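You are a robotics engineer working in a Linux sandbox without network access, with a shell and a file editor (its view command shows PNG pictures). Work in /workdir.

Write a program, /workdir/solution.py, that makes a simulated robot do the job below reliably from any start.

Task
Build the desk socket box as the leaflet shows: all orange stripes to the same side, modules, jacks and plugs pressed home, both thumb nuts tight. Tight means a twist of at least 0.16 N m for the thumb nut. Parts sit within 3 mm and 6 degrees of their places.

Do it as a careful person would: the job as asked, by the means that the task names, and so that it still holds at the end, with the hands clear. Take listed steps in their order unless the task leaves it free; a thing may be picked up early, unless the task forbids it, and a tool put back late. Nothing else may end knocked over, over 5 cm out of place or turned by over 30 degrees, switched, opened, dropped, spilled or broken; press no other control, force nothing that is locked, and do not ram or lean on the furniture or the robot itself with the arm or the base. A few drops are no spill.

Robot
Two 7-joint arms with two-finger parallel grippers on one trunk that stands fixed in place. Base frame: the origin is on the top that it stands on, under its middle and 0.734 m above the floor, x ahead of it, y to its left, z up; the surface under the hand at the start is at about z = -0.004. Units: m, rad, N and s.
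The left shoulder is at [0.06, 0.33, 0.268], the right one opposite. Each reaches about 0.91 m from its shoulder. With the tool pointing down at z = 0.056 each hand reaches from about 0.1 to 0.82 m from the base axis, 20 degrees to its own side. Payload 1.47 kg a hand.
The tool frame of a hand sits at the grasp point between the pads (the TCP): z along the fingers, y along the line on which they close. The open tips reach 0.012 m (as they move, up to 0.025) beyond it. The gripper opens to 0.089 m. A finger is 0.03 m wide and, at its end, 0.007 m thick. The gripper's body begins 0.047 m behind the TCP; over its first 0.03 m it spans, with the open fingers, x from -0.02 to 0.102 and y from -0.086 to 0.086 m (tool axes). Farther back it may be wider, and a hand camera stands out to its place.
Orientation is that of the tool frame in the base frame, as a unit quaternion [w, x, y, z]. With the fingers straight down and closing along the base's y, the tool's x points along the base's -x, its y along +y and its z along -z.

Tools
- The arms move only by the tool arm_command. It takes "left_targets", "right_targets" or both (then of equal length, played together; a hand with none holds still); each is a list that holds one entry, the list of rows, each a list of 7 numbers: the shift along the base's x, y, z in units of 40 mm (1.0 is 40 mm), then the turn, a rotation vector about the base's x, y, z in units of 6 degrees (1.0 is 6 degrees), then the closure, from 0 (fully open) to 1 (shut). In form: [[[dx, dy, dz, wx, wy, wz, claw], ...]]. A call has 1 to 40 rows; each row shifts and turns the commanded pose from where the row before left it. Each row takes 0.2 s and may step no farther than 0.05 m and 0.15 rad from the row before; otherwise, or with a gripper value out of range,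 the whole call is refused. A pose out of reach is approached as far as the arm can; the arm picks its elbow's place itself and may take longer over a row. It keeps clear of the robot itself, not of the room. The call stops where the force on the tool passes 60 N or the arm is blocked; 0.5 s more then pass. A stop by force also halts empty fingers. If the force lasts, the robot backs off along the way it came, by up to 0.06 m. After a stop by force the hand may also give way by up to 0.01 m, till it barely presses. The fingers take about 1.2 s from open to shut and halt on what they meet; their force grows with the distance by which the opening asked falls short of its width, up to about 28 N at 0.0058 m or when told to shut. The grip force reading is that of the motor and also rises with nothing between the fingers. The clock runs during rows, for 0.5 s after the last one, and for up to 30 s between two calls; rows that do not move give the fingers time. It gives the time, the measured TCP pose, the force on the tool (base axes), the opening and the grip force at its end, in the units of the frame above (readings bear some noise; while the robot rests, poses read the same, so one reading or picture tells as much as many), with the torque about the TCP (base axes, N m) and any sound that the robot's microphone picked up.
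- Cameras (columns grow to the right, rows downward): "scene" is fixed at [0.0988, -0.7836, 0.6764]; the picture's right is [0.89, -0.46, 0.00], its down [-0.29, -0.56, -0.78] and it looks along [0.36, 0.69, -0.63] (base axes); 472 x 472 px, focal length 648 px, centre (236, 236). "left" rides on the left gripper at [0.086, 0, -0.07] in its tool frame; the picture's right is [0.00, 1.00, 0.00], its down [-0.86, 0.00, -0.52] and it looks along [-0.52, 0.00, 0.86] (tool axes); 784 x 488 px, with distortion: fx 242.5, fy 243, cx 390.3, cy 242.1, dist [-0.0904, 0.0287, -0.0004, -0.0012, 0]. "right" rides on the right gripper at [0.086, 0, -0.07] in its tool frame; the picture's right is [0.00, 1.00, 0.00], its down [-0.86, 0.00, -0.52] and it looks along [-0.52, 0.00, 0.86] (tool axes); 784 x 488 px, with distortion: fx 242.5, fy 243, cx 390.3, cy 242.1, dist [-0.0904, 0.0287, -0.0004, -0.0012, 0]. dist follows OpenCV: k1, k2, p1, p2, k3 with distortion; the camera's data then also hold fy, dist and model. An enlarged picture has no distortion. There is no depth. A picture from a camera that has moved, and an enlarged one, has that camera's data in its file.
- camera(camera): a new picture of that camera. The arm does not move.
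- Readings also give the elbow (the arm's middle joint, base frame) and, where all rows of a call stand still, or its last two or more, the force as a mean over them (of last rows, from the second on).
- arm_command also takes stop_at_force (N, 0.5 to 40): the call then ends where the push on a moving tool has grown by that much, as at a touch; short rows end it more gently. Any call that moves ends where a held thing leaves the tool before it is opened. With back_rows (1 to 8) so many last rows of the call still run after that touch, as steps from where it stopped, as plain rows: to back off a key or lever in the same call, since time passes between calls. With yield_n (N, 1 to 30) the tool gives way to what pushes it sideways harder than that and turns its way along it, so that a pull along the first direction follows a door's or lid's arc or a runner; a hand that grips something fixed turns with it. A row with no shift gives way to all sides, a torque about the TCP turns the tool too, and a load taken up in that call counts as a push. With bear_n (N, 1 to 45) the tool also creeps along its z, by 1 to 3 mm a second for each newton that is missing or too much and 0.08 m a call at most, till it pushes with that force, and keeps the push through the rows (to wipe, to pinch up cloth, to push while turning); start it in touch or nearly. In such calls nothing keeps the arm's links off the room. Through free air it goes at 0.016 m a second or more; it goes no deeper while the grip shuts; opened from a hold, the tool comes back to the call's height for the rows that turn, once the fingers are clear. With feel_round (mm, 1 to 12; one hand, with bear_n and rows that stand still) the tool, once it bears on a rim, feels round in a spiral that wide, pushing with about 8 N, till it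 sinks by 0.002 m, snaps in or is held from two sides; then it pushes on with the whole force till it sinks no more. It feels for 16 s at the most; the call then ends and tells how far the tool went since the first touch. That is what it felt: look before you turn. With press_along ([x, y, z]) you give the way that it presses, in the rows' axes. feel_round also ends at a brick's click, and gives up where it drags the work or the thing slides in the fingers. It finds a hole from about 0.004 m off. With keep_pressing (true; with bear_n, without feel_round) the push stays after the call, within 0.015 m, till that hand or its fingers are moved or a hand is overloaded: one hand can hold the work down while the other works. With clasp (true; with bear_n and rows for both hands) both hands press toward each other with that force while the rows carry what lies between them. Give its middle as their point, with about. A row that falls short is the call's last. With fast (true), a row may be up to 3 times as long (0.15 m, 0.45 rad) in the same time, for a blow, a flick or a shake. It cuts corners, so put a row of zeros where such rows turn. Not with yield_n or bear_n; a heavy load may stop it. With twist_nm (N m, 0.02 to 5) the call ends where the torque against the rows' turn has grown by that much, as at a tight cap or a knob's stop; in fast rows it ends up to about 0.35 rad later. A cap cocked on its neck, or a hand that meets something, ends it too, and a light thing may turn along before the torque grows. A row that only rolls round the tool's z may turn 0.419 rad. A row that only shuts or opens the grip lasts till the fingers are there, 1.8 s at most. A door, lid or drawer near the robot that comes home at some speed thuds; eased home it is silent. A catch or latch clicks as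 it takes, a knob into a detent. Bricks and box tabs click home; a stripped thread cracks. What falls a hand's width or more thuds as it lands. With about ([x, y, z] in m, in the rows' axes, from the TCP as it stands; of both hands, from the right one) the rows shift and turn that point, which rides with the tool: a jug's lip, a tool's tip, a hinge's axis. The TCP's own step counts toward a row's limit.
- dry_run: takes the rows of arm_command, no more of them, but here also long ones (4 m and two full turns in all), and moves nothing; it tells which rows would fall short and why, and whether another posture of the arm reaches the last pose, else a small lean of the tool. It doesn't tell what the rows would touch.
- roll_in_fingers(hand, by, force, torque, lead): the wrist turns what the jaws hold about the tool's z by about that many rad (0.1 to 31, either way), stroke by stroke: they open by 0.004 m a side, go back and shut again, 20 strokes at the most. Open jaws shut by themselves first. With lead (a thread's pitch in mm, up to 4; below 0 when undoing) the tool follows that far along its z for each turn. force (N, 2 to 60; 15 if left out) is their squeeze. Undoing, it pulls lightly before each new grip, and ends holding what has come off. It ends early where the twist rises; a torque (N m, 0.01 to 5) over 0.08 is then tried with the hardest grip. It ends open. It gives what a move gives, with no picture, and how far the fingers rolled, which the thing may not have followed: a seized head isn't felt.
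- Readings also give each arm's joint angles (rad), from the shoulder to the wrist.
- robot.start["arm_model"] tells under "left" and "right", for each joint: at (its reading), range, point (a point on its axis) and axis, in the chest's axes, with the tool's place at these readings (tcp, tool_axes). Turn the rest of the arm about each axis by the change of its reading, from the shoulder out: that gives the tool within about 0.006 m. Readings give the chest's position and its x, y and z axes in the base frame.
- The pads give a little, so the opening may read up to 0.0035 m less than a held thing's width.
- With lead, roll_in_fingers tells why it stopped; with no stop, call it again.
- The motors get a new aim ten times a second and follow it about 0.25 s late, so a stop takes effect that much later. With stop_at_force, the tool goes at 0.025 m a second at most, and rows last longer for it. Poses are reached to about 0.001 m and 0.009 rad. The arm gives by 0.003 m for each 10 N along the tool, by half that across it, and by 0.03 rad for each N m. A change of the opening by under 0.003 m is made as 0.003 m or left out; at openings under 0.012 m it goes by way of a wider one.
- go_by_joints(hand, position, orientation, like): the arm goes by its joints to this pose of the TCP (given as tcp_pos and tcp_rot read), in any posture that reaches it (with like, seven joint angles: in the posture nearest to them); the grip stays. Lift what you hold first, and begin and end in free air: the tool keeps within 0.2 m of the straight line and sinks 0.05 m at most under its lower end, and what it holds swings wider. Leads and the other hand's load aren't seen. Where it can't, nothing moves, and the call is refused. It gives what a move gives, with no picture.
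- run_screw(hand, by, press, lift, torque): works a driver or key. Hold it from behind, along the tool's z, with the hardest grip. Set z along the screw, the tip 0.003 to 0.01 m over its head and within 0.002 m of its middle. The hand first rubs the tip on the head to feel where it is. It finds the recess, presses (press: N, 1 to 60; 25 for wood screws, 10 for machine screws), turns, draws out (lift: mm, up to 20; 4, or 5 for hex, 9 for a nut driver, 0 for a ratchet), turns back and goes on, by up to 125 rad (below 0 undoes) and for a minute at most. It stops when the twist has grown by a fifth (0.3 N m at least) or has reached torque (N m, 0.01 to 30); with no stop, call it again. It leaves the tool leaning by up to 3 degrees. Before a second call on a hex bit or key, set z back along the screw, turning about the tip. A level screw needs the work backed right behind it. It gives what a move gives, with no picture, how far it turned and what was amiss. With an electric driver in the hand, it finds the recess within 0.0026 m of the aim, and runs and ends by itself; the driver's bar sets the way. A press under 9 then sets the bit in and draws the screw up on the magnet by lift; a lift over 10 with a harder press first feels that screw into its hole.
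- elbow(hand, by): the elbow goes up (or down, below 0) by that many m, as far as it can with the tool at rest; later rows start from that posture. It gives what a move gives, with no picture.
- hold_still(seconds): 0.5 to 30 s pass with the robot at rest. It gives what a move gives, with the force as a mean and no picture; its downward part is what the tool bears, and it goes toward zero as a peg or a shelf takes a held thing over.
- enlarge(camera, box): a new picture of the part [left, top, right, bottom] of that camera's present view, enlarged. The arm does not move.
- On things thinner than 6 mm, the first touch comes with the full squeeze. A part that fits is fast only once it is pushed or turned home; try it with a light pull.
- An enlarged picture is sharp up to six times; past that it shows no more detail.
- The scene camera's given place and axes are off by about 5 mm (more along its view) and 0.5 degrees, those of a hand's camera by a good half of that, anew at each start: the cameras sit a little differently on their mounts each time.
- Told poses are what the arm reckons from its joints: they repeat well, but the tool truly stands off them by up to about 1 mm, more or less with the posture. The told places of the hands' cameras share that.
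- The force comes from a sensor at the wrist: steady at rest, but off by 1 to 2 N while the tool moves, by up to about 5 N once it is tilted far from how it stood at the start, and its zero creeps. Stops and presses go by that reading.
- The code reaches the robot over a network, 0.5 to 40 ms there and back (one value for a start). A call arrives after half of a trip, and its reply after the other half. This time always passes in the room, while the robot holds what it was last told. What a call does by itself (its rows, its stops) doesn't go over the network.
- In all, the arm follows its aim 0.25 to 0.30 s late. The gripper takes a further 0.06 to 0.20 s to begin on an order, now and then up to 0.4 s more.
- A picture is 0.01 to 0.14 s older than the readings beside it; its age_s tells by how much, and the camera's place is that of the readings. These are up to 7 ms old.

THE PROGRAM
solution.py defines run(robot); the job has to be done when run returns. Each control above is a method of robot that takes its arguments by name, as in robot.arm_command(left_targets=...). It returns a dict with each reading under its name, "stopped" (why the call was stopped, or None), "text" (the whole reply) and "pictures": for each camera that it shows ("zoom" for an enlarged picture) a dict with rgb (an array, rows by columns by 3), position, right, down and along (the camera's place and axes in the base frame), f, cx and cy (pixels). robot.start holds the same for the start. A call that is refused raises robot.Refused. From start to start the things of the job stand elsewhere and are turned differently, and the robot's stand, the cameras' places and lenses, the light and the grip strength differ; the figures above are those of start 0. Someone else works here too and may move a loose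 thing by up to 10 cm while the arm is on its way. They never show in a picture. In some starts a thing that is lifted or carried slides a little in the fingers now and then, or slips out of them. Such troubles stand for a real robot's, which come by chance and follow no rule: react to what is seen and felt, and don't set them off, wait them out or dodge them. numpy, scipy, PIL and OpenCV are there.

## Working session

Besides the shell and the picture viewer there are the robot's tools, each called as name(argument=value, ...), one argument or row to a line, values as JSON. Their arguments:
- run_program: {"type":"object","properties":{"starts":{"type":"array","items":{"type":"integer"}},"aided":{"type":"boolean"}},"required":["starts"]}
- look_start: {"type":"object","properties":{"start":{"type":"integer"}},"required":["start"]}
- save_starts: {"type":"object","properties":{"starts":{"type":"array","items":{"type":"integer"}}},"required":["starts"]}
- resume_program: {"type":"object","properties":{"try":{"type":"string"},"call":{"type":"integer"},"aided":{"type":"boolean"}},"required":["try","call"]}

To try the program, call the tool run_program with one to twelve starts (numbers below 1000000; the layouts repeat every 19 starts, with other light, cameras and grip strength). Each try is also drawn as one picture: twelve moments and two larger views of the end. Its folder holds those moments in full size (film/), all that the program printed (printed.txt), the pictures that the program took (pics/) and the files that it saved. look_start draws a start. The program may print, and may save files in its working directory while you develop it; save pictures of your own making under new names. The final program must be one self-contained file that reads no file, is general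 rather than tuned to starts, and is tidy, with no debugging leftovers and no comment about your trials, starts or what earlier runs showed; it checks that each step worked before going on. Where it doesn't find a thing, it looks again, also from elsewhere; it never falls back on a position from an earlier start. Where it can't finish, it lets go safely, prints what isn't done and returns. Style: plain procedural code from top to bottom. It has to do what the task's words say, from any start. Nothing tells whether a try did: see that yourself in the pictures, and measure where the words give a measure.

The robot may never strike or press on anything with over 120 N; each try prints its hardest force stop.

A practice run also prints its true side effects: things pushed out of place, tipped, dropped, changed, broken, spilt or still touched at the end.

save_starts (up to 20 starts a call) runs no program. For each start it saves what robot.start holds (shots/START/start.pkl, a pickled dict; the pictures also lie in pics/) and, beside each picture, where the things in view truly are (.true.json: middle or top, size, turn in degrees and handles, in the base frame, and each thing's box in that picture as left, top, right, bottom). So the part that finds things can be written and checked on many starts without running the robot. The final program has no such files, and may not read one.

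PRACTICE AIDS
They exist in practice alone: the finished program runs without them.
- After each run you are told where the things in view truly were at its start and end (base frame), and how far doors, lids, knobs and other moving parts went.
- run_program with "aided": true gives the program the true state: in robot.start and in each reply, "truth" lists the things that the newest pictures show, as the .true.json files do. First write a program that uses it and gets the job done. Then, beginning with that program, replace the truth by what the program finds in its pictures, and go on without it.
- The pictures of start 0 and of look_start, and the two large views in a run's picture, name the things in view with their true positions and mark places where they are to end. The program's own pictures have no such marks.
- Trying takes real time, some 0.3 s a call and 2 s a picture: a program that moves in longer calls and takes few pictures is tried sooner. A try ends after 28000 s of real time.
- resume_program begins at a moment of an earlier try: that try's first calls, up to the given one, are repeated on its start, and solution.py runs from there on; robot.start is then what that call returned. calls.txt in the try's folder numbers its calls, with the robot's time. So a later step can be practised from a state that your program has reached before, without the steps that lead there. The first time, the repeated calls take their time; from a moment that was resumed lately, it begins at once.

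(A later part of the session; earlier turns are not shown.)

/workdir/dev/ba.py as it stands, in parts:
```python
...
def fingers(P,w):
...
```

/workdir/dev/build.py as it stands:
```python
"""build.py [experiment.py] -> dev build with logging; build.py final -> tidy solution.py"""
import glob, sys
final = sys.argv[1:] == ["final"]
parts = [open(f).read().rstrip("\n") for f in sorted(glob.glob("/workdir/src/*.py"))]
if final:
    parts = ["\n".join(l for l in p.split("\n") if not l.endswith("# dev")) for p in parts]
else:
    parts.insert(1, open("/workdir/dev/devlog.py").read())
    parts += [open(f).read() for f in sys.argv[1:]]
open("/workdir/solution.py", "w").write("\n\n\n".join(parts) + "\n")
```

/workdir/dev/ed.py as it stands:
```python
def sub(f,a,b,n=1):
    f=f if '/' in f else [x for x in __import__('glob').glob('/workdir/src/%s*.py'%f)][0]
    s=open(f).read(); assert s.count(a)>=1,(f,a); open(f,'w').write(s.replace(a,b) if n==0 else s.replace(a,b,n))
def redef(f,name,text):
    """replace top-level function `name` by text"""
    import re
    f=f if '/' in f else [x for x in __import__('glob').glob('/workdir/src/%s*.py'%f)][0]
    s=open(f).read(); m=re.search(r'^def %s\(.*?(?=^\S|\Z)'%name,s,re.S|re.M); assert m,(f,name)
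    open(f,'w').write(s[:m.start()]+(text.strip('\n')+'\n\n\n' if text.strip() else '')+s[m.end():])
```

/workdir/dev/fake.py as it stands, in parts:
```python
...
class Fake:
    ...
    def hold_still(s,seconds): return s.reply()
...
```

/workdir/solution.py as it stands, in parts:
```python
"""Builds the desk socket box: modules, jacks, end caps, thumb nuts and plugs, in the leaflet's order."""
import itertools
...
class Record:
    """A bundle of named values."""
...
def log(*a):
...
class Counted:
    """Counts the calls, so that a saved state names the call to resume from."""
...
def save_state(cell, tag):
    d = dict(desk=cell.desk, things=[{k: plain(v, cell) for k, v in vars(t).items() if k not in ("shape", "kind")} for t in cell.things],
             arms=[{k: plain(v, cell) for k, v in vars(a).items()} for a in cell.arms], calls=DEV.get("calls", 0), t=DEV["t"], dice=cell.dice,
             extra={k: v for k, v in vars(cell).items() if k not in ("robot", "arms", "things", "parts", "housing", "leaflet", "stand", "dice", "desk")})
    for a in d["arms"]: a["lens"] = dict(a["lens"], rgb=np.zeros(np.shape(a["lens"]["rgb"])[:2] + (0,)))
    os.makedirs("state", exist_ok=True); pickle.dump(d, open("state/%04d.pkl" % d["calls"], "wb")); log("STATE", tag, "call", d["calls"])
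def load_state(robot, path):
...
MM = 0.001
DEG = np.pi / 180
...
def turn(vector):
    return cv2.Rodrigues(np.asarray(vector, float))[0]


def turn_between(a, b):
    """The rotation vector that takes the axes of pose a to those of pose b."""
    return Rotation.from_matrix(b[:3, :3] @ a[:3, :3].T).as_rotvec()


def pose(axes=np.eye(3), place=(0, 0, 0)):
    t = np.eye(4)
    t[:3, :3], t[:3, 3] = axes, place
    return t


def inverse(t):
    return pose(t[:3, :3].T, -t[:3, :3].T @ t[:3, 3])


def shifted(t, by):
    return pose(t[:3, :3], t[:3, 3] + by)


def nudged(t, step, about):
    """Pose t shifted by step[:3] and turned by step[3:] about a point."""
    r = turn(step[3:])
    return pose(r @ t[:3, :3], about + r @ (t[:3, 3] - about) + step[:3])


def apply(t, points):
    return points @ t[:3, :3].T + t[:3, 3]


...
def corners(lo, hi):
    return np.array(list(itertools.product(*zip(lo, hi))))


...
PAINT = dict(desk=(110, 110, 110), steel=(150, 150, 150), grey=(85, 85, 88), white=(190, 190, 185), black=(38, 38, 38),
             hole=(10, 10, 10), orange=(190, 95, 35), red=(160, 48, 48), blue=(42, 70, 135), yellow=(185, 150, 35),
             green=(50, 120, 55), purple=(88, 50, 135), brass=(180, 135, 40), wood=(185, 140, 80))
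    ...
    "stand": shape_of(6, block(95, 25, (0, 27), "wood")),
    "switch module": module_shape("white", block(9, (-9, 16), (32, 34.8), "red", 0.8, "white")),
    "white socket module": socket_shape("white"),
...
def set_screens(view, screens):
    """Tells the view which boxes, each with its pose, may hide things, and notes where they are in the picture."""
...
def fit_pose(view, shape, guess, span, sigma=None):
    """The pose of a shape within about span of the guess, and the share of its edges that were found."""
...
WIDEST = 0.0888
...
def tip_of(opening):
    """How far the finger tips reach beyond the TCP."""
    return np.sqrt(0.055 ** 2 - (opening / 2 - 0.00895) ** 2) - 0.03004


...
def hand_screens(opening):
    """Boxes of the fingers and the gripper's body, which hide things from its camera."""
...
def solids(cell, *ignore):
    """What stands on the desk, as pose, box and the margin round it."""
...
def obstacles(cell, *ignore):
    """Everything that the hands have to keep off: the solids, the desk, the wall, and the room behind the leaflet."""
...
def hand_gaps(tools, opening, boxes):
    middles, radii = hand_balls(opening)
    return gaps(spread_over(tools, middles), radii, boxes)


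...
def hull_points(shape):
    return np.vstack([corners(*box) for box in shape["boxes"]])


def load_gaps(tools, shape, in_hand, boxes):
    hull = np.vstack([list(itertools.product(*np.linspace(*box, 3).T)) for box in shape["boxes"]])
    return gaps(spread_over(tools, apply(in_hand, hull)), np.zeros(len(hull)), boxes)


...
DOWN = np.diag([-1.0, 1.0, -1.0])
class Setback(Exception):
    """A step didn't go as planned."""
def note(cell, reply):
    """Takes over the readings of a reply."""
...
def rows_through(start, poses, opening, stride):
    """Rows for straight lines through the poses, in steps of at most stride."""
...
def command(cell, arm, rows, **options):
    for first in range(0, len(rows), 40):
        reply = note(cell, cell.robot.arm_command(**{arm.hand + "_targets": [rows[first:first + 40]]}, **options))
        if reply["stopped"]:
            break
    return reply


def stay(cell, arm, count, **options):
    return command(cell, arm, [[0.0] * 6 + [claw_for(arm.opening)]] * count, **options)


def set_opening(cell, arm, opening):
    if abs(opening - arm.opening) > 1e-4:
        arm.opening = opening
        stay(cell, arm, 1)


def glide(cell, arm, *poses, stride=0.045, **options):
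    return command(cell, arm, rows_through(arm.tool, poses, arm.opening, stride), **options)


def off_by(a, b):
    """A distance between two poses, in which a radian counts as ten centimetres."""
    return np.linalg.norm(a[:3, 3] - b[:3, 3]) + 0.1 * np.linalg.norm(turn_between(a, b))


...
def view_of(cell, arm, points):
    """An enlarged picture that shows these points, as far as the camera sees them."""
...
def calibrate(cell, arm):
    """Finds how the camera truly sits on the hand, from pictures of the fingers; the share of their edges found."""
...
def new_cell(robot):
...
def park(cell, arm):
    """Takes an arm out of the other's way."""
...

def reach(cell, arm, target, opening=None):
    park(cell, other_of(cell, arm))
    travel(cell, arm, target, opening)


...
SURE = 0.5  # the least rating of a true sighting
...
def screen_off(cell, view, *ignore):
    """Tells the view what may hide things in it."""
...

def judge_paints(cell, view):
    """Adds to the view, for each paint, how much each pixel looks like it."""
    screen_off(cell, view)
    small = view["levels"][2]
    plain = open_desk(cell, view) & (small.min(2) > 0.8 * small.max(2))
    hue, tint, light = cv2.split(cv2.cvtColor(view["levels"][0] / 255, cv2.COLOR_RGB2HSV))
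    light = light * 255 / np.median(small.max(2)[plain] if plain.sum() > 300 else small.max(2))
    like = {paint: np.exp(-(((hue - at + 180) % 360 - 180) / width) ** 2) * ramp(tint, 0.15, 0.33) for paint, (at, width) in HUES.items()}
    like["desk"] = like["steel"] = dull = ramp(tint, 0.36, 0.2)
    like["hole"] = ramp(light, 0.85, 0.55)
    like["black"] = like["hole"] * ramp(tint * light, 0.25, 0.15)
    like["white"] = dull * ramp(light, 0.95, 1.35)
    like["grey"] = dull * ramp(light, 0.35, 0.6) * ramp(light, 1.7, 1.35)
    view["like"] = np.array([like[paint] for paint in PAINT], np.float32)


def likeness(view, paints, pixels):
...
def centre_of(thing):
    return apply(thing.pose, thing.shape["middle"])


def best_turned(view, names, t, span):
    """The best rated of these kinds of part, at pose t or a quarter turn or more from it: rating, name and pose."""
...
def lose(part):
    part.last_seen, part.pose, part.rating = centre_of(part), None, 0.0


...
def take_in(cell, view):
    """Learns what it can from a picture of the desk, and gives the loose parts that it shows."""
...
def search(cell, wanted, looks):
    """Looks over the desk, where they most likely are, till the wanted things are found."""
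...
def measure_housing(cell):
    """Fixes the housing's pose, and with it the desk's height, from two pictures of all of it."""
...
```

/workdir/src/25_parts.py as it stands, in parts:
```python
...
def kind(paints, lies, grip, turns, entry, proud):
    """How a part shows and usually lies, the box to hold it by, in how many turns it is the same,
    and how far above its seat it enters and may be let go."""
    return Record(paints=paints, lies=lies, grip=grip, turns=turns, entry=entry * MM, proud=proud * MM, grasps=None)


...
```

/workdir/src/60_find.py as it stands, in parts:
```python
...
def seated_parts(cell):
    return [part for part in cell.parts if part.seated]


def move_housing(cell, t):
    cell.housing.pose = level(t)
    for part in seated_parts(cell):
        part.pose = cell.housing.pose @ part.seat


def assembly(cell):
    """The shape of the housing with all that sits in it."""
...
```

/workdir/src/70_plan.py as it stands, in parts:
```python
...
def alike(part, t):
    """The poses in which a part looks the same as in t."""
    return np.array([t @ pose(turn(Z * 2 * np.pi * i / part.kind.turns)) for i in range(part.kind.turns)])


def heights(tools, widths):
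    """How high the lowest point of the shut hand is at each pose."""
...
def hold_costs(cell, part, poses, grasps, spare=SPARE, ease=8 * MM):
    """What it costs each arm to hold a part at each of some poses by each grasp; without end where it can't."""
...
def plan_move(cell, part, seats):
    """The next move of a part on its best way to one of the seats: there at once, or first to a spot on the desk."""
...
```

```bash
cd /workdir && cat > src/80_handle.py <<'E'
# ---------------------------------------------------------------- picking up and putting down

def bottom_of(shape, t):
    return apply(t, hull_points(shape))[:, 2].min()


def top_of(shape, t):
    return apply(t, hull_points(shape))[:, 2].max()


def around(shape, t, margin):
    return apply(t, corners(shape["lo"] - margin, shape["hi"] + margin))


def descend(cell, arm, target, force, slowly=6 * MM):
    """Moves the tool over the target and down to it, the last bit slowly; tells whether a touch ended that early."""
    over = shifted(target, Z * max(arm.tool[2, 3] - target[2, 3] - 2 * MM, 0))
    near = shifted(target, Z * min(slowly, over[2, 3] - target[2, 3]))
    rows = rows_through(arm.tool, [over, near], arm.opening, 5 * MM) + rows_through(near, [target], arm.opening, 1.5 * MM)
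    return bool(command(cell, arm, rows, stop_at_force=force)["stopped"])


def rise(cell, arm, height):
    return glide(cell, arm, shifted(arm.tool, Z * min(height, 6 * MM)), shifted(arm.tool, Z * height), stride=0.015)


def nearest_alike(part, t, wanted):
    """Pose t, or one in which the part looks the same, nearest to the wanted pose."""
    if part.name == "thumb nut":
        return t @ pose(turn(Z * (t[:3, 2] @ turn_between(t, wanted))))
    return min(alike(part, t), key=lambda other: off_by(other, wanted))


def inspect(cell, arm, part):
    """Looks closely at a part on the desk and at its surroundings; it has to be there, and be what it seemed."""
    middle = centre_of(part)
    take_in(cell, view_of(cell, arm, middle + corners((-0.07, -0.07, 0), (0.07, 0.07, 0))))
    if part.pose is None or np.linalg.norm(centre_of(part) - middle) > 0.02:
        raise Setback("the %s isn't where it was" % part.name)
    view = view_of(cell, arm, around(part.shape, part.pose, 8 * MM))
    judge_paints(cell, view, part)
    names = [name for name in MODULES if MODULES[name] == MODULES.get(part.name)] or [part.name]
    rating, name, t = best_turned(view, names, part.pose, (3 * MM, 3 * MM, 1 * MM, 0, 0, 5 * DEG))
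    log("inspect", part.name, "->", name, rating, (t[:3, 3] - part.pose[:3, 3]) / MM, turn_between(part.pose, t) / DEG)  # dev
    if name != part.name or rating < SURE:
        lose(part)
        raise Setback("the %s isn't what it seemed" % part.name)
    part.pose, part.rating = t, rating


def look_at_load(cell, arm):
    """Finds how the held part sits in the fingers."""
    part = arm.held
    view = view_of(cell, arm, around(part.shape, arm.tool @ arm.in_hand, 6 * MM))
    view["camera"] = arm.camera
    set_screens(view, [(np.eye(4), box) for box in hand_screens(arm.width)])
    sigma = (1.5 * MM, 0.3 * MM, 1.5 * MM, 1 * DEG, 4 * DEG, 0.5 * DEG)
    t, share = fit_pose(view, part.shape, arm.in_hand, (4 * MM, 0.7 * MM, 4 * MM, 1 * DEG, 6 * DEG, 1 * DEG), sigma)
    log("load", part.name, share, (apply(t, part.shape["middle"]) - apply(arm.in_hand, part.shape["middle"])) / MM, turn_between(arm.in_hand, t) / DEG)  # dev
    if share < 0.4:
        raise Setback("can't see how the %s sits in the fingers" % part.name)
    arm.in_hand = nearest_alike(part, t, arm.in_hand)


def pick(cell, part, move):
    """Takes a part from the desk by the planned grasp."""
    arm, tool = move.arm, move.start @ move.grasp
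    lowest = heights(tool[None], np.array([move.width]))[0]
    reach(cell, arm, shifted(tool, Z * (max(top_of(part.shape, part.pose) + 0.012, cell.desk + 0.048) - lowest)), move.width + SPARE)
    inspect(cell, arm, part)
    start = nearest_alike(part, part.pose, move.start)
    tool = start @ move.grasp
    if off_by(start, move.start) > 0.025 or hand_gaps(tool[None], move.width + SPARE, obstacles(cell, part))[0] < -1 * MM:
        raise Setback("the %s needs another grasp" % part.name)
    if descend(cell, arm, tool, 6):
        raise Setback("the fingers met something beside the %s" % part.name)
    set_opening(cell, arm, 0)
    log("gripped", part.name, arm.width / MM, "of", move.width / MM, "off", (arm.tool[:3, 3] - tool[:3, 3]) / MM, turn_between(tool, arm.tool) / DEG, arm.force)  # dev
    if not -4.5 * MM < arm.width - move.width < 1.5 * MM:
        lose(part)
        raise Setback("the fingers missed the %s" % part.name)
    arm.held, arm.in_hand = part, inverse(arm.tool) @ start
    arm.in_hand = nudged(arm.in_hand, np.r_[0, -apply(arm.in_hand, move.grasp[:3, 3])[1], 0, np.cross(arm.in_hand[:3, :3] @ move.grasp[:3, 1], Y)], np.zeros(3))
    lose(part)
    if rise(cell, arm, 0.05)["stopped"]:
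        raise Setback("the %s didn't come up" % part.name)
    look_at_load(cell, arm)


def let_go(cell, arm, spare):
    """Opens the fingers by a little and draws them up off the part, which stays as it is."""
    part = arm.held
    part.pose, part.rating, arm.held = arm.tool @ arm.in_hand, SURE, None
    set_opening(cell, arm, min(arm.width + 1.5 * MM + spare, WIDEST))
    rise(cell, arm, max(top_of(part.shape, part.pose) + 0.012 - heights(arm.tool[None], np.array([arm.width]))[0], 0.012))


def put_down(cell, arm, spot):
    """Sets the held part down on the desk in this pose."""
    part = arm.held
    reach(cell, arm, shifted(spot, Z * 0.05) @ inverse(arm.in_hand))
    look_at_load(cell, arm)
    take_in(cell, view_of(cell, arm, apply(spot, part.shape["middle"]) + corners((-0.06, -0.06, 0), (0.06, 0.06, 0))))
    tool, boxes = spot @ inverse(arm.in_hand), solids(cell)
    if min(hand_gaps(tool[None], arm.width + SPARE, boxes)[0], load_gaps(tool[None], part.shape, arm.in_hand, boxes)[0]) < -1 * MM:
        raise Setback("there is no room to put the %s down" % part.name)
    touched = descend(cell, arm, shifted(tool, -Z * 3 * MM), 3, 7 * MM)
    log("put down", part.name, touched, (arm.tool[2, 3] - tool[2, 3]) / MM, arm.force)  # dev
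    let_go(cell, arm, SPARE)
    part.pose = shifted(part.pose, Z * (cell.desk - bottom_of(part.shape, part.pose)))


# ---------------------------------------------------------------- seating and pressing

def look_at_seat(cell, arm, seat, *ignore):
    """Fixes the housing's pose from a close picture of what is round a seat."""
    housing, middle = cell.housing, seat[:3, 3] * (1, 1, 0) + Z * 0.05
    view = view_of(cell, arm, apply(housing.pose, middle + corners((-0.04, -0.036, 0), (0.04, 0.036, 0))))
    screen_off(cell, view, housing, *seated_parts(cell), *ignore)
    shape = dict(assembly(cell), middle=middle, spacing=2.5 * MM)
    t, share = fit_pose(view, shape, housing.pose, (3 * MM, 3 * MM, 0.7 * MM, 0, 0, 1 * DEG), (4 * MM, 4 * MM, 0.5 * MM, 0, 0, 1 * DEG))
    log("seat seen", share, (apply(t, middle) - apply(housing.pose, middle)) / MM, turn_between(housing.pose, t)[2] / DEG)  # dev
    if share < 0.4:
        raise Setback("the housing isn't where it was")
    move_housing(cell, t)


def height_over(cell, arm, seat):
    """How far the held part is from its seat, in the housing's frame."""
    return (inverse(cell.housing.pose) @ arm.tool @ arm.in_hand)[:3, 3] - seat[:3, 3]


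def line_up(cell, arm, seat):
    """Brings the held part just over where it enters, checking both by sight."""
    def over(height):
        return shifted(cell.housing.pose @ seat, Z * (arm.held.kind.entry + height)) @ inverse(arm.in_hand)

    reach(cell, arm, over(0.016))
    glide(cell, arm, over(0.012), stride=2 * MM)
    for _ in range(3):
        look_at_load(cell, arm)
        look_at_seat(cell, arm, seat)
        if off_by(arm.tool, over(0.012)) < 2.5 * MM:
            break
        glide(cell, arm, over(0.016), over(0.012), stride=2 * MM)
    return over(-arm.held.kind.entry)


def press_poses(part):
    """Poses of the tool whose finger tips stand on a part's top; on the switch they stand either side of the rocker."""
    top = part.shape["boxes"][part.kind.grip, 1, 2] if part.name in MODULES else part.shape["hi"][2]
    width = 0.027 if part.name in MODULES else 0.0
    quarters = (1, 3) if part.name == "switch module" else range(4)
    found = [(pose(turn(Z * i * np.pi / 2) @ DOWN, Z * (top + tip_of(width))) @ pose(place=X * shift), width, abs(shift) * 50)
             for i in quarters for shift in (0, -6 * MM, 6 * MM)]
    poses, widths, flaws = map(np.array, zip(*found))
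    return Record(poses=poses, widths=widths, flaws=flaws, groups=np.arange(len(poses)))


def press(cell, arm, part, seat):
    """Presses a part home with the finger tips, and gives how proud of its seat it then is."""
    presses, home = press_poses(part), cell.housing.pose @ seat
    costs = hold_costs(cell, part, shifted(home, Z * 0)[None], presses, 0, 2 * MM)[0] + presses.flaws
    costs += [[3.0 * (other is not arm) + 0.3 * np.linalg.norm(turn_between(arm.tool, home @ t)) for t in presses.poses] for other in cell.arms]
    side, best = np.unravel_index(np.argmin(costs), costs.shape)
    if np.isinf(costs[side, best]):
        raise Setback("found no way to press the %s" % part.name)
    arm, tool = cell.arms[side], home @ presses.poses[best]
    proud = max(part.pose[2, 3] - home[2, 3], 0)
    reach(cell, arm, shifted(tool, Z * (proud + 0.012)), presses.widths[best])
    touched = descend(cell, arm, shifted(tool, -Z * 2 * MM), 5, proud + 5 * MM)
    log("press touch", touched, (arm.tool[:3, 3] - tool[:3, 3]) / MM, arm.force)  # dev
    for force in (10, 20, 30, 45):
        stay(cell, arm, 6, bear_n=force)
        log("pressed", force, (arm.tool[:3, 3] - tool[:3, 3]) / MM, arm.force, arm.width / MM)  # dev
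    rise(cell, arm, 0.03)
E
python3 - <<'E'
exec(open('/workdir/dev/ed.py').read())
sub('60','''def judge_paints(cell, view):
    """Adds to the view, for each paint, how much each pixel looks like it."""
    screen_off(cell, view)
''','''def judge_paints(cell, view, *ignore):
    """Adds to the view, for each paint, how much each pixel looks like it, and what but the ignored may hide things."""
    screen_off(cell, view)
''')
sub('60','''for paint in PAINT], np.float32)
''','''for paint in PAINT], np.float32)
    screen_off(cell, view, *ignore)
''')
sub('55','''reach(cell, arm, target, opening=None):''','''reach(cell, arm, target, opening=None):''')
E
cat > dev/e_try.py <<'E'
def begin(robot):
    if os.path.exists("/workdir/dev/resume.txt") and open("/workdir/dev/resume.txt").read().strip():
        cell = load_state(robot, "/workdir/" + open("/workdir/dev/resume.txt").read().strip())
        note(cell, cell.robot.hold_still(seconds=0.5))
        return cell
    cell = new_cell(Counted(robot)); log(robot.start)
    for arm in cell.arms: park(cell, arm)
    for arm in cell.arms: calibrate(cell, arm)
    search(cell, [cell.housing], 12)
    measure_housing(cell)
    search(cell, cell.things, 12)
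    log("FOUND", [(t.name, round(float(t.rating), 2)) for t in cell.things])
    save_state(cell, "survey")
    return cell
def fetch(cell, part, seat):
    for _ in range(6):
        try:
            search(cell, [part], 6)
            seats = alike(part, seat)
            move = plan_move(cell, part, cell.housing.pose @ seats)
            pick(cell, part, move)
        except Setback as e:
            log("SETBACK", e)
            if any(a.held for a in cell.arms): raise
            continue
        if move.final: return move.arm, inverse(cell.housing.pose) @ move.goal
        put_down(cell, move.arm, move.goal)
    raise Setback("gave up")
def run(robot):
    try:
        cell = begin(robot)
        for name, seat in [s for step in STEPS for s in step]:
            if any(p.seated and np.allclose(p.seat[:3, 3], seat[:3, 3], atol=1e-3) for p in cell.parts): continue
            part = [p for p in cell.parts if p.name == name and not p.seated][0]
            if name == "thumb nut": break
            log("=====", name)
            arm, seat = fetch(cell, part, seat)
            seat = pose(seat[:3, :3].round(3), seat[:3, 3])
            home = line_up(cell, arm, seat)
            save_state(cell, "over " + name)
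            touched = descend(cell, arm, shifted(home, Z * part.kind.proud), 8, part.kind.entry - part.kind.proud + 3 * MM)
            log("inserted", touched, height_over(cell, arm, seat) / MM, arm.force)
            let_go(cell, arm, 6 * MM)
            press(cell, arm, part, seat)
            part.seated, part.seat = True, seat; move_housing(cell, cell.housing.pose)
            save_state(cell, "done " + name)
    except Exception: log(traceback.format_exc())
    print("cpu %.0f" % time.process_time())
E
: > dev/resume.txt; python3 dev/build.py dev/e_try.py && python3 -c "import ast;ast.parse(open('solution.py').read())" && python3 -m pyflakes solution.py 2>&1 | head
```

```text
python3.13: No module named pyflakes
```

run_program(
  starts=[18],
)

```text
start 18: the program ran to its end; ended at 114 s after 65 calls; force stops 0; side effects: none; picture: runs/014_start18/film.png
truly, at the start (base frame, m): socket housing middle [0.357, -0.16, 0.022], turned -87.0 degrees; end cap middle [0.265, -0.466, 0.015], turned -25.0 degrees; end cap middle [0.258, -0.242, 0.015], turned -68.0 degrees; switch module middle [0.344, 0.243, 0.012], turned 17.0 degrees; socket module middle [0.48, -0.098, 0.011], turned 57.0 degrees; socket module middle [0.301, 0.157, 0.011], turned -76.0 degrees; charging module middle [0.243, 0.242, 0.011], turned 165.0 degrees; data module middle [0.436, 0.407, 0.011], turned 58.0 degrees; phone module middle [0.138, 0.078, 0.011], turned -168.0 degrees; network jack middle [0.462, 0.1, 0.003], turned 110.0 degrees; network jack middle [0.48, 0.214, 0.003], turned 87.0 degrees; network jack middle [0.466, -0.002, 0.003], turned 171.0 degrees; network jack middle [0.225, -0.107, 0.003], turned -150.0 degrees; tablet charger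 middle [0.662, -0.398, 0.008], turned -133.0 degrees; power adaptor middle [0.453, -0.171, 0.01], turned 33.0 degrees; stick light middle [0.501, -0.466, 0.033], turned -83.0 degrees
truly, at the end (base frame, m): socket housing middle [0.357, -0.16, 0.022], turned -87.0 degrees; end cap middle [0.265, -0.466, 0.015], turned -25.0 degrees; end cap middle [0.258, -0.242, 0.015], turned -68.0 degrees; switch module middle [0.396, 0.068, 0.017], turned 97.0 degrees; socket module middle [0.48, -0.098, 0.011], turned 57.0 degrees; socket module middle [0.301, 0.157, 0.011], turned -76.0 degrees; charging module middle [0.243, 0.242, 0.011], turned 165.0 degrees; data module middle [0.436, 0.407, 0.011], turned 58.0 degrees; phone module middle [0.138, 0.078, 0.011], turned -168.0 degrees; network jack middle [0.462, 0.1, 0.003], turned 110.0 degrees; network jack middle [0.48, 0.214, 0.003], turned 87.0 degrees; network jack middle [0.466, -0.002, 0.003], turned 171.0 degrees; network jack middle [0.225, -0.107, 0.003], turned -150.0 degrees; tablet charger middle [0.662, -0.398, 0.008], turned -133.0 degrees; power adaptor middle [0.453, -0.171, 0.01], turned 33.0 degrees; stick light middle [0.501, -0.466, 0.033], turned -83.0 degrees
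cpu 27
```

```bash
cd /workdir && grep -v -e blob -e check runs/014_start18/log.txt | cut -c1-220 | tail -80
```

```text
   4.2 travel left 3 level 0.3 planned [-1.08  -0.474  0.     2.285 -0.     1.331 -2.128] off 0.054
   8.0 travel right 3 level 0.3 planned [-1.081 -0.474  0.     2.285  0.     1.331 -1.081] off 0.0135
  10.5   picture 1 left
  12.3   picture 2 left
  13.7   picture 3 left
  13.7 calibrated left [-3.682  1.297 -2.101] [0.035 0.05  0.125] 1.0
  15.2   picture 4 right
  16.6   picture 5 right
  18.0   picture 6 right
  18.0 calibrated right [-1.725  3.906  2.359] [-0.28  -0.042 -0.018] 0.9445
  18.0 search ['housing'] [ 0.291 -0.045  0.011]
  22.7 travel left 3 level 0.2937 planned [ 1.    -0.118  0.     1.983 -0.     1.277 -2.142] off 0.0086
  22.7   picture 7 left
  22.7   long housing 0.9329
  22.7   long leaflet 0.0
  22.7   long stand 0.1636
  24.3   picture 8 left
  24.3 housing [ 358.495 -160.8     -5.062] [  0.232  -0.236 -87.046] 0.9051
  27.4   picture 9 left
  27.4 housing [ 358.3   -160.036   -5.476] [  0.258  -0.171 -87.062] 0.9134
  27.4   long leaflet 0.0882
  27.4   long stand 0.6582
  27.4 search ['leaflet', 'switch module', 'red socket module', 'charging module', 'data module', 'phone module', 'green jack', 'red jack', 'end cap', 'thumb nut', 'charger', 'stick light'] [0.262 0.105 0.01 ]
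  38.5 travel left 3 level 0.345 planned [-1.08  -0.467  0.     2.151 -0.     1.458 -2.128] off 0.055
  43.9 travel right 3 level 0.2883 planned [ 1.118  0.006  0.     1.86  -0.     1.275 -1.325] off 0.195
  43.9   picture 10 right
  43.9   long leaflet 0.0
  43.9 search ['leaflet', 'data module', 'end cap', 'thumb nut', 'charger', 'stick light'] [ 0.262 -0.405  0.01 ]
  53.6 travel right 3 level 0.3333 planned [-0.754 -0.06   0.     1.786  0.127  1.834  0.3  ] off 0.0545
  55.5   picture 11 right
  55.5   long leaflet 0.0
  55.5 search ['leaflet', 'data module', 'charger', 'stick light'] [0.232 0.495 0.01 ]
  61.8 travel left 2 level 0.2172 planned [-1.096  0.074  0.     1.963  0.125  1.524  0.267] off 0.005
  61.8   picture 12 left
  61.8   long leaflet 0.0
  61.8 search ['leaflet', 'charger', 'stick light'] [ 0.35  -0.645  0.01 ]
  66.3 travel left 2 level 0.3 planned [-1.08  -0.474  0.     2.285 -0.     1.331  0.49 ] off 0.022
  67.4   picture 13 right
  67.4   long leaflet 0.0
  67.4 search ['leaflet', 'charger'] [ 0.35  -0.045  0.01 ]
  74.2 travel right 3 level 0.3333 planned [ 0.762 -0.268  0.     2.017 -0.     1.392 -0.285] off 0.0252
  76.0   picture 14 right
  76.0   long leaflet 0.6439
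  76.0 search ['charger'] [0.528 0.495 0.01 ]
  83.3 travel right 3 level 0.3 planned [-1.081 -0.474  0.     2.285  0.     1.331 -1.081] off 0.0165
  85.6 travel left 2 level 0.2924 planned [-0.33   0.034  0.     1.817 -0.     1.291  0.368] off 0.0355
  85.6   picture 15 left
  85.6 search ['charger'] [ 0.646 -0.435  0.01 ]
  90.0 travel left 2 level 0.3 planned [-1.08  -0.474  0.     2.285 -0.     1.331 -0.033] off 0.016
  92.7 travel right 2 level 0.2883 planned [-0.191  0.44   0.     1.284 -0.     1.418 -1.587] off 0.012
  92.7   picture 16 right
  92.7 FOUND [('housing', 1.0), ('leaflet', 0.64), ('stand', 0.66), ('switch module', 0.85), ('white socket module', 0.82), ('red socket module', 0.75), ('charging module', 0.82), ('data module', 0.84), ('phone module', 
  92.7 STATE survey call 53
  92.7 ===== switch module
  92.7 plan switch module 0.4464 direct 0.4464 here 0.2236 there 0.2227
 101.8 travel right 3 level 0.334 planned [ 1.118  0.684  0.     0.769 -0.022  1.667  0.81 ] off 0.024
 103.7   picture 17 right
 103.7   picture 18 right
 103.7 inspect switch module -> switch module 0.6689 [-0.338  0.016 -0.08 ] [-0.116  0.513 -0.094]
 109.0 gripped switch module 45.1 of 45.0 off [-0.68  -0.019  0.772] [ 0.118 -0.192 -0.067] [-0.2  0.   0.2]
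 110.5   picture 19 right
 110.5 load switch module 0.7526 [-0.389  0.12  -0.015] [ 0.074 -0.475  0.105]
 114.0   >> stopped (right hand): the held thing left the tool; the commanded pose is now the measured one
 114.0 Traceback (most recent call last):
  File "solution.py", line 1652, in run
    home = line_up(cell, arm, seat)
  File "solution.py", line 1573, in line_up
    reach(cell, arm, over(0.016))
    ~~~~~^^^^^^^^^^^^^^^^^^^^^^^^
  File "solution.py", line 976, in reach
    travel(cell, arm, target, opening)
    ~~~~~~^^^^^^^^^^^^^^^^^^^^^^^^^^^^
  File "solution.py", line 858, in travel
    arrived(arm, by_joints(cell, arm, stop, angles), stop)
    ~~~~~~~^^^^^^^^^^^^^^^^^^^^^^^^^^^^^^^^^^^^^^^^^^^^^^^
  File "solution.py", line 838, in arrived
    raise Setback("the %s arm didn't arrive: %s" % (arm.hand, reply["stopped"]))
<run_path>.Setback: the right arm didn't arrive: stopped (right hand): the held thing left the tool; the commanded pose is now the measured one
```

```bash
cd /workdir && wc -l src/*.py dev/*.py && cat src/80_handle.py dev/e_try.py
```

```text
    15 src/00_head.py
    63 src/10_geometry.py
   117 src/20_build.py
    94 src/25_parts.py
   192 src/30_fit.py
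    66 src/40_arm.py
   125 src/45_clear.py
   134 src/50_motion.py
   119 src/55_look.py
   310 src/60_find.py
   132 src/70_plan.py
   176 src/80_handle.py
    55 dev/ba.py
    24 dev/ba1.py
    63 dev/ba2.py
    73 dev/ba3.py
    16 dev/ba4.py
    46 dev/base0.py
    10 dev/build.py
    24 dev/c1.py
    29 dev/c2.py
    20 dev/d1.py
    10 dev/d2.py
    24 dev/d3.py
    31 dev/data.py
    45 dev/devlog.py
    13 dev/e_survey.py
    48 dev/e_try.py
     9 dev/ed.py
    28 dev/fake.py
    20 dev/k1.py
     7 dev/lib.py
    14 dev/o2.py
    26 dev/ortho.py
    14 dev/ov.py
    24 dev/p1.py
    15 dev/pole.py
    11 dev/tile.py
    24 dev/tr.py
  2266 total
# ---------------------------------------------------------------- picking up and putting down

def bottom_of(shape, t):
    return apply(t, hull_points(shape))[:, 2].min()


def top_of(shape, t):
    return apply(t, hull_points(shape))[:, 2].max()


def around(shape, t, margin):
    return apply(t, corners(shape["lo"] - margin, shape["hi"] + margin))


def descend(cell, arm, target, force, slowly=6 * MM):
    """Moves the tool over the target and down to it, the last bit slowly; tells whether a touch ended that early."""
    over = shifted(target, Z * max(arm.tool[2, 3] - target[2, 3] - 2 * MM, 0))
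    near = shifted(target, Z * min(slowly, over[2, 3] - target[2, 3]))
    rows = rows_through(arm.tool, [over, near], arm.opening, 5 * MM) + rows_through(near, [target], arm.opening, 1.5 * MM)
    return bool(command(cell, arm, rows, stop_at_force=force)["stopped"])


def rise(cell, arm, height):
    return glide(cell, arm, shifted(arm.tool, Z * min(height, 6 * MM)), shifted(arm.tool, Z * height), stride=0.015)


def nearest_alike(part, t, wanted):
    """Pose t, or one in which the part looks the same, nearest to the wanted pose."""
    if part.name == "thumb nut":
        return t @ pose(turn(Z * (t[:3, 2] @ turn_between(t, wanted))))
    return min(alike(part, t), key=lambda other: off_by(other, wanted))


def inspect(cell, arm, part):
    """Looks closely at a part on the desk and at its surroundings; it has to be there, and be what it seemed."""
    middle = centre_of(part)
    take_in(cell, view_of(cell, arm, middle + corners((-0.07, -0.07, 0), (0.07, 0.07, 0))))
    if part.pose is None or np.linalg.norm(centre_of(part) - middle) > 0.02:
        raise Setback("the %s isn't where it was" % part.name)
    view = view_of(cell, arm, around(part.shape, part.pose, 8 * MM))
    judge_paints(cell, view, part)
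    names = [name for name in MODULES if MODULES[name] == MODULES.get(part.name)] or [part.name]
    rating, name, t = best_turned(view, names, part.pose, (3 * MM, 3 * MM, 1 * MM, 0, 0, 5 * DEG))
    log("inspect", part.name, "->", name, rating, (t[:3, 3] - part.pose[:3, 3]) / MM, turn_between(part.pose, t) / DEG)  # dev
    if name != part.name or rating < SURE:
        lose(part)
        raise Setback("the %s isn't what it seemed" % part.name)
    part.pose, part.rating = t, rating


def look_at_load(cell, arm):
    """Finds how the held part sits in the fingers."""
    part = arm.held
    view = view_of(cell, arm, around(part.shape, arm.tool @ arm.in_hand, 6 * MM))
    view["camera"] = arm.camera
    set_screens(view, [(np.eye(4), box) for box in hand_screens(arm.width)])
    sigma = (1.5 * MM, 0.3 * MM, 1.5 * MM, 1 * DEG, 4 * DEG, 0.5 * DEG)
    t, share = fit_pose(view, part.shape, arm.in_hand, (4 * MM, 0.7 * MM, 4 * MM, 1 * DEG, 6 * DEG, 1 * DEG), sigma)
    log("load", part.name, share, (apply(t, part.shape["middle"]) - apply(arm.in_hand, part.shape["middle"])) / MM, turn_between(arm.in_hand, t) / DEG)  # dev
    if share < 0.4:
        raise Setback("can't see how the %s sits in the fingers" % part.name)
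    arm.in_hand = nearest_alike(part, t, arm.in_hand)


def pick(cell, part, move):
    """Takes a part from the desk by the planned grasp."""
    arm, tool = move.arm, move.start @ move.grasp
    lowest = heights(tool[None], np.array([move.width]))[0]
    reach(cell, arm, shifted(tool, Z * (max(top_of(part.shape, part.pose) + 0.012, cell.desk + 0.048) - lowest)), move.width + SPARE)
    inspect(cell, arm, part)
    start = nearest_alike(part, part.pose, move.start)
    tool = start @ move.grasp
    if off_by(start, move.start) > 0.025 or hand_gaps(tool[None], move.width + SPARE, obstacles(cell, part))[0] < -1 * MM:
        raise Setback("the %s needs another grasp" % part.name)
    if descend(cell, arm, tool, 6):
        raise Setback("the fingers met something beside the %s" % part.name)
    set_opening(cell, arm, 0)
    log("gripped", part.name, arm.width / MM, "of", move.width / MM, "off", (arm.tool[:3, 3] - tool[:3, 3]) / MM, turn_between(tool, arm.tool) / DEG, arm.force)  # dev
    if not -4.5 * MM < arm.width - move.width < 1.5 * MM:
        lose(part)
        raise Setback("the fingers missed the %s" % part.name)
    arm.held, arm.in_hand = part, inverse(arm.tool) @ start
    arm.in_hand = nudged(arm.in_hand, np.r_[0, -apply(arm.in_hand, move.grasp[:3, 3])[1], 0, np.cross(arm.in_hand[:3, :3] @ move.grasp[:3, 1], Y)], np.zeros(3))
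    lose(part)
    if rise(cell, arm, 0.05)["stopped"]:
        raise Setback("the %s didn't come up" % part.name)
    look_at_load(cell, arm)


def let_go(cell, arm, spare):
    """Opens the fingers by a little and draws them up off the part, which stays as it is."""
    part = arm.held
    part.pose, part.rating, arm.held = arm.tool @ arm.in_hand, SURE, None
    set_opening(cell, arm, min(arm.width + 1.5 * MM + spare, WIDEST))
    rise(cell, arm, max(top_of(part.shape, part.pose) + 0.012 - heights(arm.tool[None], np.array([arm.width]))[0], 0.012))


def put_down(cell, arm, spot):
    """Sets the held part down on the desk in this pose."""
    part = arm.held
    reach(cell, arm, shifted(spot, Z * 0.05) @ inverse(arm.in_hand))
    look_at_load(cell, arm)
    take_in(cell, view_of(cell, arm, apply(spot, part.shape["middle"]) + corners((-0.06, -0.06, 0), (0.06, 0.06, 0))))
    tool, boxes = spot @ inverse(arm.in_hand), solids(cell)
    if min(hand_gaps(tool[None], arm.width + SPARE, boxes)[0], load_gaps(tool[None], part.shape, arm.in_hand, boxes)[0]) < -1 * MM:
        raise Setback("there is no room to put the %s down" % part.name)
    touched = descend(cell, arm, shifted(tool, -Z * 3 * MM), 3, 7 * MM)
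    log("put down", part.name, touched, (arm.tool[2, 3] - tool[2, 3]) / MM, arm.force)  # dev
    let_go(cell, arm, SPARE)
    part.pose = shifted(part.pose, Z * (cell.desk - bottom_of(part.shape, part.pose)))


# ---------------------------------------------------------------- seating and pressing

def look_at_seat(cell, arm, seat, *ignore):
    """Fixes the housing's pose from a close picture of what is round a seat."""
    housing, middle = cell.housing, seat[:3, 3] * (1, 1, 0) + Z * 0.05
    view = view_of(cell, arm, apply(housing.pose, middle + corners((-0.04, -0.036, 0), (0.04, 0.036, 0))))
    screen_off(cell, view, housing, *seated_parts(cell), *ignore)
    shape = dict(assembly(cell), middle=middle, spacing=2.5 * MM)
    t, share = fit_pose(view, shape, housing.pose, (3 * MM, 3 * MM, 0.7 * MM, 0, 0, 1 * DEG), (4 * MM, 4 * MM, 0.5 * MM, 0, 0, 1 * DEG))
    log("seat seen", share, (apply(t, middle) - apply(housing.pose, middle)) / MM, turn_between(housing.pose, t)[2] / DEG)  # dev
    if share < 0.4:
        raise Setback("the housing isn't where it was")
    move_housing(cell, t)


def height_over(cell, arm, seat):
    """How far the held part is from its seat, in the housing's frame."""
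    return (inverse(cell.housing.pose) @ arm.tool @ arm.in_hand)[:3, 3] - seat[:3, 3]


def line_up(cell, arm, seat):
    """Brings the held part just over where it enters, checking both by sight."""
    def over(height):
        return shifted(cell.housing.pose @ seat, Z * (arm.held.kind.entry + height)) @ inverse(arm.in_hand)

    reach(cell, arm, over(0.016))
    glide(cell, arm, over(0.012), stride=2 * MM)
    for _ in range(3):
        look_at_load(cell, arm)
        look_at_seat(cell, arm, seat)
        if off_by(arm.tool, over(0.012)) < 2.5 * MM:
            break
        glide(cell, arm, over(0.016), over(0.012), stride=2 * MM)
    return over(-arm.held.kind.entry)


def press_poses(part):
    """Poses of the tool whose finger tips stand on a part's top; on the switch they stand either side of the rocker."""
    top = part.shape["boxes"][part.kind.grip, 1, 2] if part.name in MODULES else part.shape["hi"][2]
    width = 0.027 if part.name in MODULES else 0.0
    quarters = (1, 3) if part.name == "switch module" else range(4)
    found = [(pose(turn(Z * i * np.pi / 2) @ DOWN, Z * (top + tip_of(width))) @ pose(place=X * shift), width, abs(shift) * 50)
             for i in quarters for shift in (0, -6 * MM, 6 * MM)]
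    poses, widths, flaws = map(np.array, zip(*found))
    return Record(poses=poses, widths=widths, flaws=flaws, groups=np.arange(len(poses)))


def press(cell, arm, part, seat):
    """Presses a part home with the finger tips, and gives how proud of its seat it then is."""
    presses, home = press_poses(part), cell.housing.pose @ seat
    costs = hold_costs(cell, part, shifted(home, Z * 0)[None], presses, 0, 2 * MM)[0] + presses.flaws
    costs += [[3.0 * (other is not arm) + 0.3 * np.linalg.norm(turn_between(arm.tool, home @ t)) for t in presses.poses] for other in cell.arms]
    side, best = np.unravel_index(np.argmin(costs), costs.shape)
    if np.isinf(costs[side, best]):
        raise Setback("found no way to press the %s" % part.name)
    arm, tool = cell.arms[side], home @ presses.poses[best]
    proud = max(part.pose[2, 3] - home[2, 3], 0)
    reach(cell, arm, shifted(tool, Z * (proud + 0.012)), presses.widths[best])
    touched = descend(cell, arm, shifted(tool, -Z * 2 * MM), 5, proud + 5 * MM)
    log("press touch", touched, (arm.tool[:3, 3] - tool[:3, 3]) / MM, arm.force)  # dev
    for force in (10, 20, 30, 45):
        stay(cell, arm, 6, bear_n=force)
        log("pressed", force, (arm.tool[:3, 3] - tool[:3, 3]) / MM, arm.force, arm.width / MM)  # dev
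    rise(cell, arm, 0.03)
def begin(robot):
    if os.path.exists("/workdir/dev/resume.txt") and open("/workdir/dev/resume.txt").read().strip():
        cell = load_state(robot, "/workdir/" + open("/workdir/dev/resume.txt").read().strip())
        note(cell, cell.robot.hold_still(seconds=0.5))
        return cell
    cell = new_cell(Counted(robot)); log(robot.start)
    for arm in cell.arms: park(cell, arm)
    for arm in cell.arms: calibrate(cell, arm)
    search(cell, [cell.housing], 12)
    measure_housing(cell)
    search(cell, cell.things, 12)
    log("FOUND", [(t.name, round(float(t.rating), 2)) for t in cell.things])
    save_state(cell, "survey")
    return cell
def fetch(cell, part, seat):
    for _ in range(6):
        try:
            search(cell, [part], 6)
            seats = alike(part, seat)
            move = plan_move(cell, part, cell.housing.pose @ seats)
            pick(cell, part, move)
        except Setback as e:
            log("SETBACK", e)
            if any(a.held for a in cell.arms): raise
            continue
        if move.final: return move.arm, inverse(cell.housing.pose) @ move.goal
        put_down(cell, move.arm, move.goal)
    raise Setback("gave up")
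def run(robot):
    try:
        cell = begin(robot)
        for name, seat in [s for step in STEPS for s in step]:
            if any(p.seated and np.allclose(p.seat[:3, 3], seat[:3, 3], atol=1e-3) for p in cell.parts): continue
            part = [p for p in cell.parts if p.name == name and not p.seated][0]
            if name == "thumb nut": break
            log("=====", name)
            arm, seat = fetch(cell, part, seat)
            seat = pose(seat[:3, :3].round(3), seat[:3, 3])
            home = line_up(cell, arm, seat)
            save_state(cell, "over " + name)
            touched = descend(cell, arm, shifted(home, Z * part.kind.proud), 8, part.kind.entry - part.kind.proud + 3 * MM)
            log("inserted", touched, height_over(cell, arm, seat) / MM, arm.force)
            let_go(cell, arm, 6 * MM)
            press(cell, arm, part, seat)
            part.seated, part.seat = True, seat; move_housing(cell, cell.housing.pose)
            save_state(cell, "done " + name)
    except Exception: log(traceback.format_exc())
    print("cpu %.0f" % time.process_time())
```

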